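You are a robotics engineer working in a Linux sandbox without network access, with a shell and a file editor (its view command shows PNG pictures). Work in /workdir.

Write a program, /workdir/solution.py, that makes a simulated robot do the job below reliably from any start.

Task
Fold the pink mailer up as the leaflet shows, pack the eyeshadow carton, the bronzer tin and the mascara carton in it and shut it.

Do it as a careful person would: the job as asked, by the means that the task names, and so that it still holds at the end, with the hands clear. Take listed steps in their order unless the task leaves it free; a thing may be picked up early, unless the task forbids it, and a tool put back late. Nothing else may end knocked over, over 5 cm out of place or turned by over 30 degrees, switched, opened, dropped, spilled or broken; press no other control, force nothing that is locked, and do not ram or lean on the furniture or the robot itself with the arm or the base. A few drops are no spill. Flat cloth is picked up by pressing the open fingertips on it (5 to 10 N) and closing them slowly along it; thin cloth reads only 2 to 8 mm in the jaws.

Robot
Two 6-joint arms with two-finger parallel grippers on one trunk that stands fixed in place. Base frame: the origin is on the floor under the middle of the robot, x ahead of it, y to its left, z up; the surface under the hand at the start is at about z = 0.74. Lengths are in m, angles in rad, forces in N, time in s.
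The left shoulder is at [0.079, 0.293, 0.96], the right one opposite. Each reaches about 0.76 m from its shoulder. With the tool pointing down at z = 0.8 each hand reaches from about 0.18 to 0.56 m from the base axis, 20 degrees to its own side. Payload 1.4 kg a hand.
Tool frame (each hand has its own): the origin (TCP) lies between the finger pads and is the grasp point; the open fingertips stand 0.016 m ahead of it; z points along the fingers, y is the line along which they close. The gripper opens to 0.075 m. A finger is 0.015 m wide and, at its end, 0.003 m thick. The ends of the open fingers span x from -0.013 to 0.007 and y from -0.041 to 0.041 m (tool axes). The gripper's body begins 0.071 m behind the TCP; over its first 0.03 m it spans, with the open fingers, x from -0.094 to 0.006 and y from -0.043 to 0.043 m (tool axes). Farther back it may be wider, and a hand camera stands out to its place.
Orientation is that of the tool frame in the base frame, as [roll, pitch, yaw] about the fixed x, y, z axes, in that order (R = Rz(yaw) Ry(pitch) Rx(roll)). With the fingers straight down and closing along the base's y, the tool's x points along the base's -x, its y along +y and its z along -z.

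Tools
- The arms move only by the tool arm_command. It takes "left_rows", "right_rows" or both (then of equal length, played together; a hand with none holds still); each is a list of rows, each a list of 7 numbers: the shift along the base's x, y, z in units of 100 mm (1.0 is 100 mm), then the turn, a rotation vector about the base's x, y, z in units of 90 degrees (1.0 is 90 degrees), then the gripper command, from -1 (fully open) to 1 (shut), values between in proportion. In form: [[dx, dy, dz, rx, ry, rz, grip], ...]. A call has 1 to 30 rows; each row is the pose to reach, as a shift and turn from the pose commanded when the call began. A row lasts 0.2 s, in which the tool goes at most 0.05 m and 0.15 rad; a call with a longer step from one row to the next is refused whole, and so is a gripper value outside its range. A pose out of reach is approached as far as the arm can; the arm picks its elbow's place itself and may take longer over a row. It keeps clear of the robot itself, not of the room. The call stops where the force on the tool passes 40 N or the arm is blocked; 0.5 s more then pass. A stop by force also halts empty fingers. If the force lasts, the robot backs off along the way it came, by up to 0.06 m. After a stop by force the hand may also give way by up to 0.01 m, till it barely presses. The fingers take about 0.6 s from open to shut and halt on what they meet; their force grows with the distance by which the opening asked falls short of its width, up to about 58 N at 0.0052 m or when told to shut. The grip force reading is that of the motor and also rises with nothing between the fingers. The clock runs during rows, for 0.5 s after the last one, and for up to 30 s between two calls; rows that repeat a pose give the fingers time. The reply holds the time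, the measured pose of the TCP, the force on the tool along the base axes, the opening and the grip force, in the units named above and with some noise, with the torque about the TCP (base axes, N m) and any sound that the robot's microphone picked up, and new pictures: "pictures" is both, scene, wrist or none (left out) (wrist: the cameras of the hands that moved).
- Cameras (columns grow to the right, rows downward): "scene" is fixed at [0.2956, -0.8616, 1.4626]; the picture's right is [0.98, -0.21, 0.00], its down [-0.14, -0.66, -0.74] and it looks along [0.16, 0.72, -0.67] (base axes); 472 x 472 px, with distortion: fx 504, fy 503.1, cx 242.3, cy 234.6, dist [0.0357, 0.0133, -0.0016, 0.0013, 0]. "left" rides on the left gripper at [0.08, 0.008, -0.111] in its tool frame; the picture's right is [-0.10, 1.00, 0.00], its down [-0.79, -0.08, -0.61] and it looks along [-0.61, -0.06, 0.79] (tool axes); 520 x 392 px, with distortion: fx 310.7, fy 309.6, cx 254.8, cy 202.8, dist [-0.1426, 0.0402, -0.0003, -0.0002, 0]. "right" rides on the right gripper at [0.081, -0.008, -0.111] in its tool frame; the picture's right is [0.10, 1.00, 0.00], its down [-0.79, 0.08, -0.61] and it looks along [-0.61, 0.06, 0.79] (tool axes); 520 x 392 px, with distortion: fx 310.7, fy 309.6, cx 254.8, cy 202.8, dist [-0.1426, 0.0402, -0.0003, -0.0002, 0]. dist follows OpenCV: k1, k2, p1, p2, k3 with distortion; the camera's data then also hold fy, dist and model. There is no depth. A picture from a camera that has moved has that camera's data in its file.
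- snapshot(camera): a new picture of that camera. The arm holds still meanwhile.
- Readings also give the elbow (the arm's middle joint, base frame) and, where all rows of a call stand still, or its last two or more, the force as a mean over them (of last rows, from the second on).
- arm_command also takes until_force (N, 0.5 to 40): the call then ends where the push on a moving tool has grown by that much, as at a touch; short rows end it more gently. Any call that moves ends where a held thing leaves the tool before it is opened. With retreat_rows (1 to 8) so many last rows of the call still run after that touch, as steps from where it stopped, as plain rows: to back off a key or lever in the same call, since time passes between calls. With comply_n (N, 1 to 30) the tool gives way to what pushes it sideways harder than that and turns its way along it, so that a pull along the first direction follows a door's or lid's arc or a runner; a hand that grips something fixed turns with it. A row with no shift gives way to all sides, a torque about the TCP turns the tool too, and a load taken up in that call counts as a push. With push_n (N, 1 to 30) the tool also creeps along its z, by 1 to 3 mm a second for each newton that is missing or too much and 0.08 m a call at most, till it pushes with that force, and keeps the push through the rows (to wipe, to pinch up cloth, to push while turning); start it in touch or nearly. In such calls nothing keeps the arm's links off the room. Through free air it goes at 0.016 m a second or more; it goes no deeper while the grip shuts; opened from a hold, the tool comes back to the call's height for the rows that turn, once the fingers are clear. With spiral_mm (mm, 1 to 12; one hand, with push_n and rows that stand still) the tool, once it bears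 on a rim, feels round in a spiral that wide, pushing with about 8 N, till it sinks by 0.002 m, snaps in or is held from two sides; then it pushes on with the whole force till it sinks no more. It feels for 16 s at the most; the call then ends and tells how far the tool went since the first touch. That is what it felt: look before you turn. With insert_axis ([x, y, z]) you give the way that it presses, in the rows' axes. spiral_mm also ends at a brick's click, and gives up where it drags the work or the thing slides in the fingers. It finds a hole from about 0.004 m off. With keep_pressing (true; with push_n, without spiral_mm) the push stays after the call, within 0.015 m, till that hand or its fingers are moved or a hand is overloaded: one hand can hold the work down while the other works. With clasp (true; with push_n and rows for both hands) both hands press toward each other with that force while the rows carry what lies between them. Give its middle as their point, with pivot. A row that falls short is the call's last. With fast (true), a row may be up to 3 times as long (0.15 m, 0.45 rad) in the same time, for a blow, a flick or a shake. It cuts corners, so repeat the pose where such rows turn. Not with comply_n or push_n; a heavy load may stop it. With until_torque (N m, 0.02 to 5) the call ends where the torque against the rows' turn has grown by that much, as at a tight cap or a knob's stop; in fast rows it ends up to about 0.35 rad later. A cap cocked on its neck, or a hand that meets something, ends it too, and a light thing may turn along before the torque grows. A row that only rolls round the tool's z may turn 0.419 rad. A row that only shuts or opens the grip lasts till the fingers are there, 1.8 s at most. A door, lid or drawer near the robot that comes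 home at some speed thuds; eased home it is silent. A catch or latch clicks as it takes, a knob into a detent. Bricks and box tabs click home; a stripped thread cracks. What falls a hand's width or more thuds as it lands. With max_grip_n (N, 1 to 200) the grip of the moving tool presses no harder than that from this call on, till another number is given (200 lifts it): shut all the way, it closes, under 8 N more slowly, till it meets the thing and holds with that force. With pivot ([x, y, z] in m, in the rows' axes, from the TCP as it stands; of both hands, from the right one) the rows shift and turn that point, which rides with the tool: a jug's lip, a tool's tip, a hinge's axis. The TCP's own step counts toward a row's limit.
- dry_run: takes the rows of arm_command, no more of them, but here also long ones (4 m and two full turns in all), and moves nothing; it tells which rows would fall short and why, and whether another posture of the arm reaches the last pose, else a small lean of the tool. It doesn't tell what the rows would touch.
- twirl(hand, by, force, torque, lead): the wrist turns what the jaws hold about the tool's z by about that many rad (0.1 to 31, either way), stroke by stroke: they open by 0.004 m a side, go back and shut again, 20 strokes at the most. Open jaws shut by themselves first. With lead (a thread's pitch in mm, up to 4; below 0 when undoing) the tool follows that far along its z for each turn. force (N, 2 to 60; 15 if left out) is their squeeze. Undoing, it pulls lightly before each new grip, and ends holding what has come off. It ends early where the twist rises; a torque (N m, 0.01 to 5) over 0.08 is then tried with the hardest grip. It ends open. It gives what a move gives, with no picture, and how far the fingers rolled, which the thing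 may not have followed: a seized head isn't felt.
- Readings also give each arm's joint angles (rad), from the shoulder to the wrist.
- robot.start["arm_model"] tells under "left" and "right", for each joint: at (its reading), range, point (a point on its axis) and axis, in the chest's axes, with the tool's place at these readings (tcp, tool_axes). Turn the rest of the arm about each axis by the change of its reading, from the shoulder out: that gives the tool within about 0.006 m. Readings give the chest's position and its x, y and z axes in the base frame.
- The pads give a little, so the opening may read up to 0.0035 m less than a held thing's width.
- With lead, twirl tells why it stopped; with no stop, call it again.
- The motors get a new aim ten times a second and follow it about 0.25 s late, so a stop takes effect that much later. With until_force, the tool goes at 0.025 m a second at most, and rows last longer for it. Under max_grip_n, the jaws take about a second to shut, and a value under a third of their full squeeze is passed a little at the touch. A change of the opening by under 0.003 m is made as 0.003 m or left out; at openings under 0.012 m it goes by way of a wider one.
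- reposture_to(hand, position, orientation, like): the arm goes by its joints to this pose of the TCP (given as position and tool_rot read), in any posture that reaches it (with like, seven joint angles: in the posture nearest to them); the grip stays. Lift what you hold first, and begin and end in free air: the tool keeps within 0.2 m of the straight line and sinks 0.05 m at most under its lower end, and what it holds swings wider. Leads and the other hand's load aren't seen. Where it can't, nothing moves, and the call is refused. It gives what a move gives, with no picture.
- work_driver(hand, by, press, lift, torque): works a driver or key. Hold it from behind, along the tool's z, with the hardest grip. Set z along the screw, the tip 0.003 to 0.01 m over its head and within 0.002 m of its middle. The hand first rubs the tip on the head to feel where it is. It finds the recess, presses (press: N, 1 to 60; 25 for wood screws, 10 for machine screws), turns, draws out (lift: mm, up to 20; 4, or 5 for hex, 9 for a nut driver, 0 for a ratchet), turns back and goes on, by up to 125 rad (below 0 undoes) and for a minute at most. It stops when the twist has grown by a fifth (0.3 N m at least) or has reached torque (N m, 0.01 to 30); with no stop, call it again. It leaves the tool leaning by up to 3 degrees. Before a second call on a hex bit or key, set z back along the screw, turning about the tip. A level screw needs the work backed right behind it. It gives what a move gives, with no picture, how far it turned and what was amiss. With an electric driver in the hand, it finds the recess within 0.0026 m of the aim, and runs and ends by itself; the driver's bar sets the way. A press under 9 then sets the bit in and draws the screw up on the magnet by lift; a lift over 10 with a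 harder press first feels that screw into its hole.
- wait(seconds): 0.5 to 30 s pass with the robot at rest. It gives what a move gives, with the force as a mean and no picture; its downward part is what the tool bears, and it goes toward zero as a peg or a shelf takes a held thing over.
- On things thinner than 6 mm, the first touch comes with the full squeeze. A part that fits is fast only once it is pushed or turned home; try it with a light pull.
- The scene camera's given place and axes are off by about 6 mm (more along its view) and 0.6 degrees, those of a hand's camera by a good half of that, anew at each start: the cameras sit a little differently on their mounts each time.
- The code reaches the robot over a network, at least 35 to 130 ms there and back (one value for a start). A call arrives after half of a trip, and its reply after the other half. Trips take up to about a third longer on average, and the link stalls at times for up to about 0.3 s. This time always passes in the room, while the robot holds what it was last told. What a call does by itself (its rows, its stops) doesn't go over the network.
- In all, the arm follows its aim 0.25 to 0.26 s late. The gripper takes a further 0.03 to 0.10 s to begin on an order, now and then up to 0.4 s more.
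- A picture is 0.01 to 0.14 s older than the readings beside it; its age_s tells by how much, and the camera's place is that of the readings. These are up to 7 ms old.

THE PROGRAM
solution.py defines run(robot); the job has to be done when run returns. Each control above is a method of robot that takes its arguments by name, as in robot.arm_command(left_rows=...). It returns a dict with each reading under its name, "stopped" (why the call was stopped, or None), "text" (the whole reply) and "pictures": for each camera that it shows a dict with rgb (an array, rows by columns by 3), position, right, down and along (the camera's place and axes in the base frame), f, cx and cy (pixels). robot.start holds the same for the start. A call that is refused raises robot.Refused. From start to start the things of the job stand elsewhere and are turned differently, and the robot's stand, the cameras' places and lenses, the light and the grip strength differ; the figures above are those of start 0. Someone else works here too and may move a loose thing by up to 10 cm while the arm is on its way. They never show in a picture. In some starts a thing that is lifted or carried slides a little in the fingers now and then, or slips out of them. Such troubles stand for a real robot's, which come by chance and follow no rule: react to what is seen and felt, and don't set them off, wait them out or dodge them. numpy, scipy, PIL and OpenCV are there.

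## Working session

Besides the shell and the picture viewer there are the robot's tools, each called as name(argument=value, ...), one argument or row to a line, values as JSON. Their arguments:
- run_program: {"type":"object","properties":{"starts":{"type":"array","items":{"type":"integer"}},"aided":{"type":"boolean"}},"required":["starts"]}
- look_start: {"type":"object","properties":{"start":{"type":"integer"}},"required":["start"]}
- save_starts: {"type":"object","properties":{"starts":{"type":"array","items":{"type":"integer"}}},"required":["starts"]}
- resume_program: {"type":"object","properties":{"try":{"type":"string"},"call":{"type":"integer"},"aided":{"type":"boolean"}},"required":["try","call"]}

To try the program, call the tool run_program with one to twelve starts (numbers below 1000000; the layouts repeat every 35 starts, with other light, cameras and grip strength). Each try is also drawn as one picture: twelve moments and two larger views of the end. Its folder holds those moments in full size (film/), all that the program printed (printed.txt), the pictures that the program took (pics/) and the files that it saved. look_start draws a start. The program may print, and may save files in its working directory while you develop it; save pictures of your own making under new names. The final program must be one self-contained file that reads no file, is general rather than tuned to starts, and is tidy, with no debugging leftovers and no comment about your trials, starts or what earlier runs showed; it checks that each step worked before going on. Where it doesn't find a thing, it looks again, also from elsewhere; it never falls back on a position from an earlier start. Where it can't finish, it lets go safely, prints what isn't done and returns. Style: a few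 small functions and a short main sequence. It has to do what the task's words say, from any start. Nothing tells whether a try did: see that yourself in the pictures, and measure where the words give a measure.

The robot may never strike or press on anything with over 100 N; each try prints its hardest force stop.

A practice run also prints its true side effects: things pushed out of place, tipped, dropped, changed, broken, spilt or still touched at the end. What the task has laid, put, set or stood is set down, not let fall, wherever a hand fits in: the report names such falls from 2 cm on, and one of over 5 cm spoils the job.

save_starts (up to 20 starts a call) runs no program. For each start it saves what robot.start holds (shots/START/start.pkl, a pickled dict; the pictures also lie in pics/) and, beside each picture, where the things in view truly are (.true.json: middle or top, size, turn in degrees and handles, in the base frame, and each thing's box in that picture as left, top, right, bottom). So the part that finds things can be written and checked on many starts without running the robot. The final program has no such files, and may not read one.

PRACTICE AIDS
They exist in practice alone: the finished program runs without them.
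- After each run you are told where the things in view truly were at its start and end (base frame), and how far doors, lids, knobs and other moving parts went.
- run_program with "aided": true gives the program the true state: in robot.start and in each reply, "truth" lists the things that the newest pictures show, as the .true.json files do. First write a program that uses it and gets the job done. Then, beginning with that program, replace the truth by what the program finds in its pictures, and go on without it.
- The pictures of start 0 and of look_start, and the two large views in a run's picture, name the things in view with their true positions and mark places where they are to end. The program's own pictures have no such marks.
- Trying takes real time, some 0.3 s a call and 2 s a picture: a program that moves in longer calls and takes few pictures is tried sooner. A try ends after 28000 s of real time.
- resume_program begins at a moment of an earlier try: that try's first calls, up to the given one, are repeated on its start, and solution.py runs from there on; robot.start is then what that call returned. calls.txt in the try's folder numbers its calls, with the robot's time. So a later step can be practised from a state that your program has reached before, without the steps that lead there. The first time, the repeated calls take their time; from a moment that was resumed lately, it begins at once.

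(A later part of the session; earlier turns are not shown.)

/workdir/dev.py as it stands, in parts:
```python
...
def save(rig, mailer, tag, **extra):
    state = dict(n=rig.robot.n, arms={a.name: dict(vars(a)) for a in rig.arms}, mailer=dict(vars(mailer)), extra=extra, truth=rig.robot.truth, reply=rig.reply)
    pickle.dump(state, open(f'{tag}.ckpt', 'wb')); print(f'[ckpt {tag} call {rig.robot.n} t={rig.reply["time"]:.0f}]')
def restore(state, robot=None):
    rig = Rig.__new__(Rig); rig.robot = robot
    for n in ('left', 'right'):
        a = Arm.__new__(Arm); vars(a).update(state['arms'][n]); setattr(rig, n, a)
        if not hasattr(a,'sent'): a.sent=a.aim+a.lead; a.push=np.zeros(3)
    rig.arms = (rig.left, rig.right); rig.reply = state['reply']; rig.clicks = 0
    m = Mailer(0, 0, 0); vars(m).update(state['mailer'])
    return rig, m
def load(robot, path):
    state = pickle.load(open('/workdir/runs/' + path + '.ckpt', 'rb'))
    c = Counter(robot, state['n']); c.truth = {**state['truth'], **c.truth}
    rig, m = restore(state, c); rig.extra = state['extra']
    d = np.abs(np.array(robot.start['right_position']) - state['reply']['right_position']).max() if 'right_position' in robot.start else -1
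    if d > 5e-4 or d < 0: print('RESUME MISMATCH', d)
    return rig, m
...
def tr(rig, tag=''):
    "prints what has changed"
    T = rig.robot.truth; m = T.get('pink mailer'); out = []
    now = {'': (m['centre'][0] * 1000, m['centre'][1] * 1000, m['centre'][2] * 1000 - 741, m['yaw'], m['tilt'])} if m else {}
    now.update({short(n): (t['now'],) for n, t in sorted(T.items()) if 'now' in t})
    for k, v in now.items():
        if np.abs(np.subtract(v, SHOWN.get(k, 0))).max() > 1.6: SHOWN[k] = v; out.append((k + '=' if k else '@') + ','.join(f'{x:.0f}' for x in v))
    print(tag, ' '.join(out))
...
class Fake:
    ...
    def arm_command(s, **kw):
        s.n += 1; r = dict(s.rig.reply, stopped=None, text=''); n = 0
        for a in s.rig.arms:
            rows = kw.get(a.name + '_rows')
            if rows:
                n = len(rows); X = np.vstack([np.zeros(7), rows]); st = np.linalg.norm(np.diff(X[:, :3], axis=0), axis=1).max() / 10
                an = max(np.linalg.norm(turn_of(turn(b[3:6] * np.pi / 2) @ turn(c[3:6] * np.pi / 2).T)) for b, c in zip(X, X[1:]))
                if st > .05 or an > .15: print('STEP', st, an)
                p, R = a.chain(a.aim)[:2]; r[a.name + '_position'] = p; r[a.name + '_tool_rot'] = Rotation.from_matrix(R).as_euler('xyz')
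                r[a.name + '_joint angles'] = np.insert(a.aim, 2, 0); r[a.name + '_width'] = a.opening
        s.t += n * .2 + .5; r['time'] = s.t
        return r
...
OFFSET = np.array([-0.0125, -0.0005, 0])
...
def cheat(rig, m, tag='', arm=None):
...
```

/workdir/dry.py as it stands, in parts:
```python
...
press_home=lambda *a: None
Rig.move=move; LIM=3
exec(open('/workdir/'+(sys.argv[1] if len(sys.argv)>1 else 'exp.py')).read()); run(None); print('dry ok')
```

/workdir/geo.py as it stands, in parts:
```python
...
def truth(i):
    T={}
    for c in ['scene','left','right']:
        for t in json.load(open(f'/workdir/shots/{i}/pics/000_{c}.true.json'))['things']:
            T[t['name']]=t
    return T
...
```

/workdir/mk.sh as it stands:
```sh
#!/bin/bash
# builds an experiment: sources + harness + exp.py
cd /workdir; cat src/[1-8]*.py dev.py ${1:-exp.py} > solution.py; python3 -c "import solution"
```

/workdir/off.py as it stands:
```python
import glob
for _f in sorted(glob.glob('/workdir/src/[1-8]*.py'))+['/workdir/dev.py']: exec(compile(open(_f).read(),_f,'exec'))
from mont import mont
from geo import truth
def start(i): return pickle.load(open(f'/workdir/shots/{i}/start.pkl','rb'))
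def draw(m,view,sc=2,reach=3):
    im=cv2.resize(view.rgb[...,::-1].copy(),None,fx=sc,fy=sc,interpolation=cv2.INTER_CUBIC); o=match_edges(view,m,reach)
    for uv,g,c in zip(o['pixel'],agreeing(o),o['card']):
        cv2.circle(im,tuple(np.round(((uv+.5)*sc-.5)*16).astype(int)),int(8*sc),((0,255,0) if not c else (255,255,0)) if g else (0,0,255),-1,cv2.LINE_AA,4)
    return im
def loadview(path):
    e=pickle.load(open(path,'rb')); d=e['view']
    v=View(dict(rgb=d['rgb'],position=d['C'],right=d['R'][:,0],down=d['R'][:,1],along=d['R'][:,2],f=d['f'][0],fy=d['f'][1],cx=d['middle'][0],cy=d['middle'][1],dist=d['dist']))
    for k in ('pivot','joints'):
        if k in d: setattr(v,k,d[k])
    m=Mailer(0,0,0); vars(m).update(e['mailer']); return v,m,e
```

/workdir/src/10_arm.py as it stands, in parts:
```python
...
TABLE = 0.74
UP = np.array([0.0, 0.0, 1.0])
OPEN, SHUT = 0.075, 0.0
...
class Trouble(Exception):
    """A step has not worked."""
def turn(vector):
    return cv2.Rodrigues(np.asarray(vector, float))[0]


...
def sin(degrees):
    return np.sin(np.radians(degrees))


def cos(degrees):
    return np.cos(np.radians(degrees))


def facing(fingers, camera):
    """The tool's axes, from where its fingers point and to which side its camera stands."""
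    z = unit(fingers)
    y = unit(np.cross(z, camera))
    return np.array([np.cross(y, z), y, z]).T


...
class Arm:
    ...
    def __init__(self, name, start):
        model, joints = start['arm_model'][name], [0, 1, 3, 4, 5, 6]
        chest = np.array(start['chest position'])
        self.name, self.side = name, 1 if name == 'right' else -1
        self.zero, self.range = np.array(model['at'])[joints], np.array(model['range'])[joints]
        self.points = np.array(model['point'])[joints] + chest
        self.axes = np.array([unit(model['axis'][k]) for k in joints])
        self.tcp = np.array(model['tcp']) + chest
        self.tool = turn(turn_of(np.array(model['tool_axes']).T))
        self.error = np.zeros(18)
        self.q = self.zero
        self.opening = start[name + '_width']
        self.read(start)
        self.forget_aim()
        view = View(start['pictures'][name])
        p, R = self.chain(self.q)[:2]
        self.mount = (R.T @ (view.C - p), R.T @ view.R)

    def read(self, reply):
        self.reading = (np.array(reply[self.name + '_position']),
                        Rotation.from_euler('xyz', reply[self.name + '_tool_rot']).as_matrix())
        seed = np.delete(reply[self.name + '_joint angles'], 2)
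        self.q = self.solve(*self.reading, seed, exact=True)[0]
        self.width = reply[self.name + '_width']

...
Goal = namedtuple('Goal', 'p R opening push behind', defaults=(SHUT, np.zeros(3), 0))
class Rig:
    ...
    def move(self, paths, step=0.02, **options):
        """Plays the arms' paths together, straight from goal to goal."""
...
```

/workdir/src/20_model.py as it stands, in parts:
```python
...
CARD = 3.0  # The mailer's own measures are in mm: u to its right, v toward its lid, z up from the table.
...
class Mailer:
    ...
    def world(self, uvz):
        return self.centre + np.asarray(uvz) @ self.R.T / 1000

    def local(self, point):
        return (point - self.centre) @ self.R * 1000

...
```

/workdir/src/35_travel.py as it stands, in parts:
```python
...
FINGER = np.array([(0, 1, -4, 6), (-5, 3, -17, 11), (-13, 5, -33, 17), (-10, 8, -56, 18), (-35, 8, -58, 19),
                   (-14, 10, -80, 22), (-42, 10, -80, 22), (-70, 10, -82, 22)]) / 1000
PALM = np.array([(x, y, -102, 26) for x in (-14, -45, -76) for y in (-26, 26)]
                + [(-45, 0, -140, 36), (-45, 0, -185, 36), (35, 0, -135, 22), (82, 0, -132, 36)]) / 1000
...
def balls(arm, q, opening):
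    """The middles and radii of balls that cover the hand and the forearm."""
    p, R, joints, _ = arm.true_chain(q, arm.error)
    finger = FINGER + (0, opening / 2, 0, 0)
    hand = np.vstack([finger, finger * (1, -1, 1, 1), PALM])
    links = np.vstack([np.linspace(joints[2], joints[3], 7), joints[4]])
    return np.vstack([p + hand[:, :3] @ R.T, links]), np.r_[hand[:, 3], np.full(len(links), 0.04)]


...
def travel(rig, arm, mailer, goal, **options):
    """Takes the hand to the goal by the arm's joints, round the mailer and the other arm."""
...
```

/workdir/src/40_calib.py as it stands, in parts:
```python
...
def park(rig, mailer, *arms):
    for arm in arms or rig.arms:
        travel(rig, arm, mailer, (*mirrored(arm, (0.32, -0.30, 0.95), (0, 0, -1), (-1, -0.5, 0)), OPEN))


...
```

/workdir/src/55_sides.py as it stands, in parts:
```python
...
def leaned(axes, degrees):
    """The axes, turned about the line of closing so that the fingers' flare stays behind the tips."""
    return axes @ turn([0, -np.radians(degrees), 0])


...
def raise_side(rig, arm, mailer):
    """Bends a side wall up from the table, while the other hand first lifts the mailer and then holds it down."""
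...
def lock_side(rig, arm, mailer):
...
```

```bash
cd /workdir
cat > src/60_items.py <<'E'


# ------------------------------------------------------------------------------ the cosmetics

class Item:
    """A thing to pack: its size in m, the arm that handles it, and where it lies."""

    def __init__(self, name, size, side):
        self.name, self.size, self.side = name, np.array(size), side
        self.centre, self.yaw = None, 0


LEAN = 25  # of the fingers that hold a thing


def holding(arm, mailer, item, xy, yaw, opening, z=TABLE):
    """The goal of fingertips that hold the item there; the camera stands toward yaw."""
    axes = leaned(facing(-UP, (cos(yaw), sin(yaw), 0)), LEAN)
    return Goal(np.r_[xy, z + 0.005] - 0.003 * np.array([cos(yaw), sin(yaw), 0]), axes, opening)


def raised(goal, height):
    return goal._replace(p=goal.p + height * UP)


def pick(rig, arm, mailer, item):
    """Takes the item from the table. Returns whether it is in the fingers."""
    outward = 180 + 45 * arm.side
    yaw = outward if 'tin' in item.name else outward + (item.yaw - outward + 90) % 180 - 90
    grasp = holding(arm, mailer, item, item.centre, yaw, min(OPEN, item.size[1] + 0.035))
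    travel(rig, arm, mailer, raised(grasp, 0.07))
    rig.move({arm: [raised(grasp, 0.03), grasp]}, step=0.012, rest=1)
    rig.move({arm: [grasp._replace(opening=SHUT)]}, rest=10, max_grip_n=7)
    rig.move({arm: [raised(grasp, 0.11)._replace(opening=SHUT)]})
    tr(rig, f'picked {item.name} {arm.width * 1000:.1f}')
    arm.load = item.size[0] / 2
    return abs(arm.width - item.size[1]) < 0.006


def put(rig, arm, mailer, item, goal):
    """Sets the held item down and takes the hand straight up."""
    shut, loose = goal._replace(opening=SHUT), goal._replace(opening=arm.width + 0.007)
    travel(rig, arm, mailer, raised(shut, 0.12))
    rig.move({arm: [raised(shut, 0.02)]})
    rig.move({arm: [shut._replace(push=-1.5 * UP)]}, step=0.006, rest=1)
    rig.move({arm: [loose]}, rest=2)
    arm.load = 0
    rig.move({arm: [raised(loose, 0.025), raised(loose, 0.12)]}, step=0.012)


# where each item goes: u, v, and by how much the fingers point toward the back wall
PACKING = {'mascara carton': (0, 35, 20), 'bronzer tin': (43, -6, -4), 'eyeshadow carton': (-32, -6, -4)}


def pack(rig, mailer, item):
    arm = rig.right if item.side > 0 else rig.left
    u, v, tilt = PACKING[item.name]
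    if not pick(rig, arm, mailer, item):
        raise Trouble('missed')
    goal = holding(arm, mailer, item, mailer.world((u, v, 0))[:2], mailer.yaw + 90 - 90 * arm.side, SHUT, TABLE + CARD / 1000)
    put(rig, arm, mailer, item, raised(goal._replace(R=turn(mailer.R[:, 0] * np.radians(tilt)) @ goal.R), item.size[1] / 2 * abs(sin(tilt))))
E
python3 - <<'E'
p='src/10_arm.py'; s=open(p).read()
s=s.replace("        self.opening = start[name + '_width']\n","        self.opening, self.load = start[name + '_width'], 0  # load: how far what it holds stands out\n"); open(p,'w').write(s)
p='src/35_travel.py'; s=open(p).read()
s=s.replace("finger = FINGER + (0, opening / 2, 0, 0)","finger = FINGER + (0, (arm.width if arm.load else opening) / 2, 0, 0)")
s=s.replace("finger * (1, -1, 1, 1), PALM])","finger * (1, -1, 1, 1), PALM, (0, 0, -0.01, arm.load)])"); open(p,'w').write(s)
p='dev.py'; s=open(p).read()
s=s.replace("        if not hasattr(a,'sent')","        a.load=getattr(a,'load',0)\n        if not hasattr(a,'sent')")
s+='''def true_items(rig):
    items=[Item('mascara carton',(.125,.02,.019),1),Item('bronzer tin',(.054,.054,.016),-1),Item('eyeshadow carton',(.078,.052,.016),-1)]
    for it in items:
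        t=rig.robot.truth[it.name] if it.name in rig.robot.truth else rig.truth0[it.name]
        it.centre=np.array(t['centre'][:2])+OFFSET[:2]; it.yaw=t['yaw']
    return items
'''
s=s.replace("rig.clicks = 0","rig.clicks = 0; rig.truth0 = state['truth']"); open(p,'w').write(s)
E
python3 - <<'E'
import pickle
exec(open('/workdir/off.py').read())
T=pickle.load(open('/workdir/runs/043_start19/ears.ckpt','rb'))['truth']
for k in ('mascara carton','bronzer tin','eyeshadow carton','inside'): print(T[k])
E
cat > exp.py <<'E'
def run(robot):
    rig, m = load(robot, '043_start19/ears')
    L, R = rig.arms
    items=true_items(rig); tin=items[1]
    pick(rig,L,m,tin); put(rig,L,m,tin,holding(L,m,tin,(.50,.34),135,SHUT)); park(rig,m); cheat(rig,m)
    for a in (R,L):
        raise_side(rig,a,m); park(rig,m); cheat(rig,m,'raised')
    save(rig,m,'raised')
    for a in (L,R):
        lock_side(rig,a,m); park(rig,m); cheat(rig,m,'locked')
    save(rig,m,'locked')
    for it in true_items(rig):
        pack(rig,m,it); park(rig,m); cheat(rig,m,'packed'); t=rig.robot.truth[it.name]
        if 'centre' in t: print(m.local(t['centre']+OFFSET).round(),t['yaw']-m.yaw)
    save(rig,m,'packed')
E
sed -i "s/r\[a.name + '_width'\] = a.opening/r[a.name + '_width'] = a.opening or getattr(s,'grip',0)/" dev.py
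sed -i 's/^Rig.move=move;/_pick=pick\ndef pick(rig,arm,m,it):\n    rig.robot.grip=it.size[1]; return _pick(rig,arm,m,it)\nRig.move=move;/' dry.py
./mk.sh && python3 dry.py | grep -v "carry\|take_hold\|_side"
```

```text
{'name': 'mascara carton', 'centre': [0.331, -0.357, 0.749], 'size': [0.125, 0.02, 0.019], 'yaw': -54.0, 'tilt': 0, 'foot_top_z': [0.74, 0.759], 'n': 150}
{'name': 'bronzer tin', 'centre': [0.4, 0.297, 0.748], 'size': [0.054, 0.054, 0.016], 'yaw': -75.0, 'tilt': 0, 'foot_top_z': [0.74, 0.756], 'n': 150}
{'name': 'eyeshadow carton', 'centre': [0.289, 0.272, 0.748], 'size': [0.078, 0.052, 0.016], 'yaw': 73.0, 'tilt': 0, 'foot_top_z': [0.74, 0.756], 'n': 150}
{'name': 'pink mailer inside', 'top': [0.396, -0.003, 0.743], 'size': [0.152, 0.086], 'yaw': -91.0, 'n': 150}Traceback (most recent call last):
  File "/workdir/dry.py", line 35, in <module>
    exec(open('/workdir/'+(sys.argv[1] if len(sys.argv)>1 else 'exp.py')).read()); run(None); print('dry ok')
                                                                                   ~~~^^^^^^
  File "<string>", line 13, in run
  File "/workdir/src/60_items.py", line 58, in pack
    if not pick(rig, arm, mailer, item):
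           ~~~~^^^^^^^^^^^^^^^^^^^^^^^^
  File "/workdir/dry.py", line 33, in pick
    rig.robot.grip=it.size[1]; return _pick(rig,arm,m,it)
                                      ~~~~~^^^^^^^^^^^^^^
  File "/workdir/src/60_items.py", line 31, in pick
    travel(rig, arm, mailer, raised(grasp, 0.07))
    ~~~~~~^^^^^^^^^^^^^^^^^^^^^^^^^^^^^^^^^^^^^^^
  File "/workdir/src/35_travel.py", line 72, in travel
    raise Trouble(f"a pose is out of the {arm.name} arm's reach")
Trouble: a pose is out of the right arm's reach
```

```bash
cd /workdir && python3 - <<'E'
p='src/60_items.py'; s=open(p).read()
s=s.replace('''    outward = 180 + 45 * arm.side
    yaw = outward if 'tin' in item.name else outward + (item.yaw - outward + 90) % 180 - 90
''','''    yaw = homeward(arm, item.centre)
    if 'tin' not in item.name:
        yaw += (item.yaw - yaw + 90) % 180 - 90
''').replace('''def raised(''','''def homeward(arm, xy):
    """The direction from there to the arm's shoulder."""
    x, y = arm.points[0, :2] - xy
    return np.degrees(np.arctan2(y, x))


def raised(''')
open(p,'w').write(s)
E
sed -i 's/(.50,.34),135/(.50,.34),180/' exp.py; ./mk.sh && python3 dry.py | grep -v "carry\|take_hold\|_side"
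```

```text
travel put:50 0.1s end room -36 ball 26
put:52 r:RWT=1
put:53 r:RWT=1
travel park:22 0.7s end room 158 ball 25
put:51 l:linkcard=-11
put:52 l:linkcard=-12 l:LWT=-1
put:53 l:linkcard=-12 l:LWT=-1
put:55 l:linkcard=-11 l:RW=1
put:51 l:linkcard=-15
put:52 l:linkcard=-15
put:53 l:linkcard=-15 l:lid=1
put:55 l:linkcard=-15 l:lid=2
dry ok
```

```bash
cd /workdir && sed -i "s/^LEAN = 25/LEAN = 18/; s/^PACKING = .*/PACKING = {'mascara carton': (0, 37, 21), 'bronzer tin': (-45, -3, 1), 'eyeshadow carton': (31, -3, 1)}/" src/60_items.py; ./mk.sh && python3 dry.py | grep -v "carry\|take_hold\|_side"
```

```text
travel put:50 0.1s end room -38 ball 26
put:51 l:linkcard=-1
put:52 l:linkcard=-1
put:53 l:linkcard=-1 l:front=2
put:55 l:linkcard=-1
put:51 l:linkcard=3
put:52 l:linkcard=2
put:53 l:linkcard=2
put:55 l:linkcard=3
dry ok
```

resume_program(
  try="043_start19",
  call=150,
  aided=true,
)

```text
start 19: the program crashed; ended at 531 s after 62 calls; force stops 1, the hardest at 42 N; side effects: gift is still touched; gift left side is still touched; gift left inner is still touched; picture: runs/051_start19/film.png
truly, at the start (base frame, m): pink mailer middle [0.379, -0.035, 0.741], turned -87.0 degrees; eyeshadow carton middle [0.289, 0.272, 0.748], turned 73.0 degrees; pink mailer inside top [0.383, -0.035, 0.743], turned -87.0 degrees; bronzer tin middle [0.4, 0.297, 0.748], turned -75.0 degrees; mascara carton middle [0.331, -0.357, 0.749], turned -54.0 degrees; pink mailer right front ear middle [0.295, -0.16, 0.741], turned to -0.0 degrees (shut 90.0, open 0.0); pink mailer left front ear middle [0.283, 0.08, 0.741], turned to -0.0 degrees (shut 90.0, open 0.0); pink mailer left wall top middle [0.37, 0.137, 0.741], turned to 0.0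 degrees (shut 90.0, open 0.0); pink mailer left outer wall middle [0.372, 0.099, 0.741], turned to -0.0 degrees (shut 90.0, open 0.0); pink mailer left inner wall middle [0.368, 0.176, 0.741], turned to 0.0 degrees (shut 90.0, open 0.0); pink mailer right outer wall middle [0.386, -0.169, 0.741], turned to -0.0 degrees (shut 90.0, open 0.0); pink mailer front wall middle [0.288, -0.04, 0.741], turned to 0.0 degrees (shut 90.0, open 0.0); pink mailer right wall top middle [0.388, -0.208, 0.741], turned to 0.0 degrees (shut 90.0, open 0.0); pink mailer right inner wall middle [0.39, -0.246, 0.741], turned to 0.0 degrees (shut 90.0, open 0.0); pink mailer left back ear middle [0.464, 0.089, 0.741], turned to 0.0 degrees (shut 90.0, open 0.0); pink mailer right back ear middle [0.476, -0.15, 0.741], turned to 0.0 degrees (shut 90.0, open 0.0)
truly, at the end (base frame, m): pink mailer middle [0.392, -0.017, 0.741], turned -90.0 degrees; eyeshadow carton middle [0.289, 0.272, 0.748], turned 73.0 degrees; bronzer tin middle [0.51, 0.309, 0.748], turned -72.0 degrees; mascara carton middle [0.331, -0.357, 0.749], turned -54.0 degrees; pink mailer left inner wall middle [0.393, 0.068, 0.779], turned to 83.0 degrees (shut 90.0, open 0.0); pink mailer left outer wall middle [0.393, 0.082, 0.777], turned to 89.1 degrees (shut 90.0, open 0.0); pink mailer left back ear middle [0.427, 0.078, 0.777], turned to 89.4 degrees (shut 90.0, open 0.0); pink mailer left wall top middle [0.393, 0.079, 0.813], turned to 84.2 degrees (shut 90.0, open 0.0); pink mailer right front ear middle [0.358, -0.109, 0.777], turned to 95.3 degrees (shut 90.0, open 0.0); pink mailer left front ear middle [0.359, 0.079, 0.777], turned to 89.4 degrees (shut 90.0, open 0.0); pink mailer front wall middle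 [0.333, -0.016, 0.777], turned to 85.9 degrees (shut 90.0, open 0.0); pink mailer right back ear middle [0.426, -0.111, 0.777], turned to 92.9 degrees (shut 90.0, open 0.0); pink mailer right outer wall middle [0.391, -0.15, 0.748], turned to 10.9 degrees (shut 90.0, open 0.0); pink mailer back wall middle [0.451, -0.017, 0.777], turned to 85.9 degrees (shut 90.0, open 0.0); pink mailer left lid wing middle [0.458, 0.096, 0.867], turned to 0.0 degrees (shut 90.0, open 0.0); pink mailer lid middle [0.457, -0.017, 0.867], turned to 0.6 degrees (shut 90.0, open 0.0)
truly, parts that move: pink mailer right front ear turns from 90 (shut) to 0 (open) degrees: -0 at the start, -0 to 95.4 on the way, 95.3 at the end; pink mailer left front ear turns from 90 (shut) to 0 (open) degrees: -0 at the start, -0 to 95.1 on the way, 89.4 at the end; pink mailer left wall top turns from 90 (shut) to 0 (open) degrees: 0 at the start, -0.2 to 97.9 on the way, 84.2 at the end; pink mailer left outer wall turns from 90 (shut) to 0 (open) degrees: -0 at the start, -0 to 90.5 on the way, 89.1 at the end; pink mailer left inner wall turns from 90 (shut) to 0 (open) degrees: 0 at the start, 0 to 83 on the way, 83 at the end; pink mailer right outer wall turns from 90 (shut) to 0 (open) degrees: -0 at the start, -0 to 12.2 on the way, 10.9 at the end; pink mailer front wall turns from 90 (shut) to 0 (open) degrees: 0 at the start, 0 to 92.4 on the way, 85.9 at the end; pink mailer right wall top turns from 90 (shut) to 0 (open) degrees: 0 at the start, -0.1 to 2.8 on the way, 1 at the end
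picked bronzer tin 52.8 @392,-3,0,-91,0 BW=92 FW=86 LBE=92 LFE=95 RBE=93 RFE=95
==  
pinched 2.7 l[ 23. -60.  45.] e[-2. -0. -2.] BW=90
lifted l[ 25. -80.  76.] e[-2. -4. -6.] @388,-1,21,-90,14 BW=84 FW=56
== propped @395,17,1,-90,0 FW=86 RIW=2 ROW=2 RWT=2
== raised @395,19,0,-90,0 ROW=12
pinched 2.7 r[-22. -61.  43.] e[ 3. -1. -4.] 
lifted r[-27. -81.  76.] e[-0. -6. -5.] @386,6,21,-89,15 FW=55
== propped @390,-13,1,-91,0 BW=81 FW=86 LIW=2 LOW=3 LWT=3
== raised LOW=12
[ckpt raised call 200 t=496]
upright back l[-65.  72. 196.] e[-3. 15. -3.] @387,-12,0,-88,0 BW=86 TF=2
rolled w24.0 l[-88.  18.  28.] e[ 4. -2. 12.] @390,-13,0,-90,0 LFE=91 LIW=67 LOW=90 LWT=94
Traceback (most recent call last):
  File "solution.py", line 1229, in run
    lock_side(rig,a,m); park(rig,m); cheat(rig,m,'locked')
    ~~~~~~~~~^^^^^^^^^
  File "solution.py", line 1042, in lock_side
    press_home(rig, arm, mailer)
    ~~~~~~~~~~^^^^^^^^^^^^^^^^^^
  File "solution.py", line 1019, in press_home
    rig.move({arm: [press._replace(opening=SHUT)]}, rest=1)
    ~~~~~~~~^^^^^^^^^^^^^^^^^^^^^^^^^^^^^^^^^^^^^^^^^^^^^^^
  File "solution.py", line 207, in move
    got_to = self.follow(knots, **options)
  File "solution.py", line 227, in follow
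    raise Trouble(fault)
<run_path>.Trouble: stopped in row 11 (left hand): the force on the tool passed its limit at 42 N (the readings are from after the stop); the commanded pose is now the measured one
```

```bash
cd /workdir && wc -l src/*.py dev.py exp.py dry.py && cat mk.sh
```

```text
  259 src/10_arm.py
  133 src/20_model.py
  195 src/30_vision.py
   76 src/35_travel.py
   91 src/40_calib.py
  158 src/50_fold.py
  133 src/55_sides.py
   68 src/60_items.py
  106 dev.py
   15 exp.py
   35 dry.py
 1269 total
#!/bin/bash
# builds an experiment: sources + harness + exp.py
cd /workdir; cat src/[1-8]*.py dev.py ${1:-exp.py} > solution.py; python3 -c "import solution"
```

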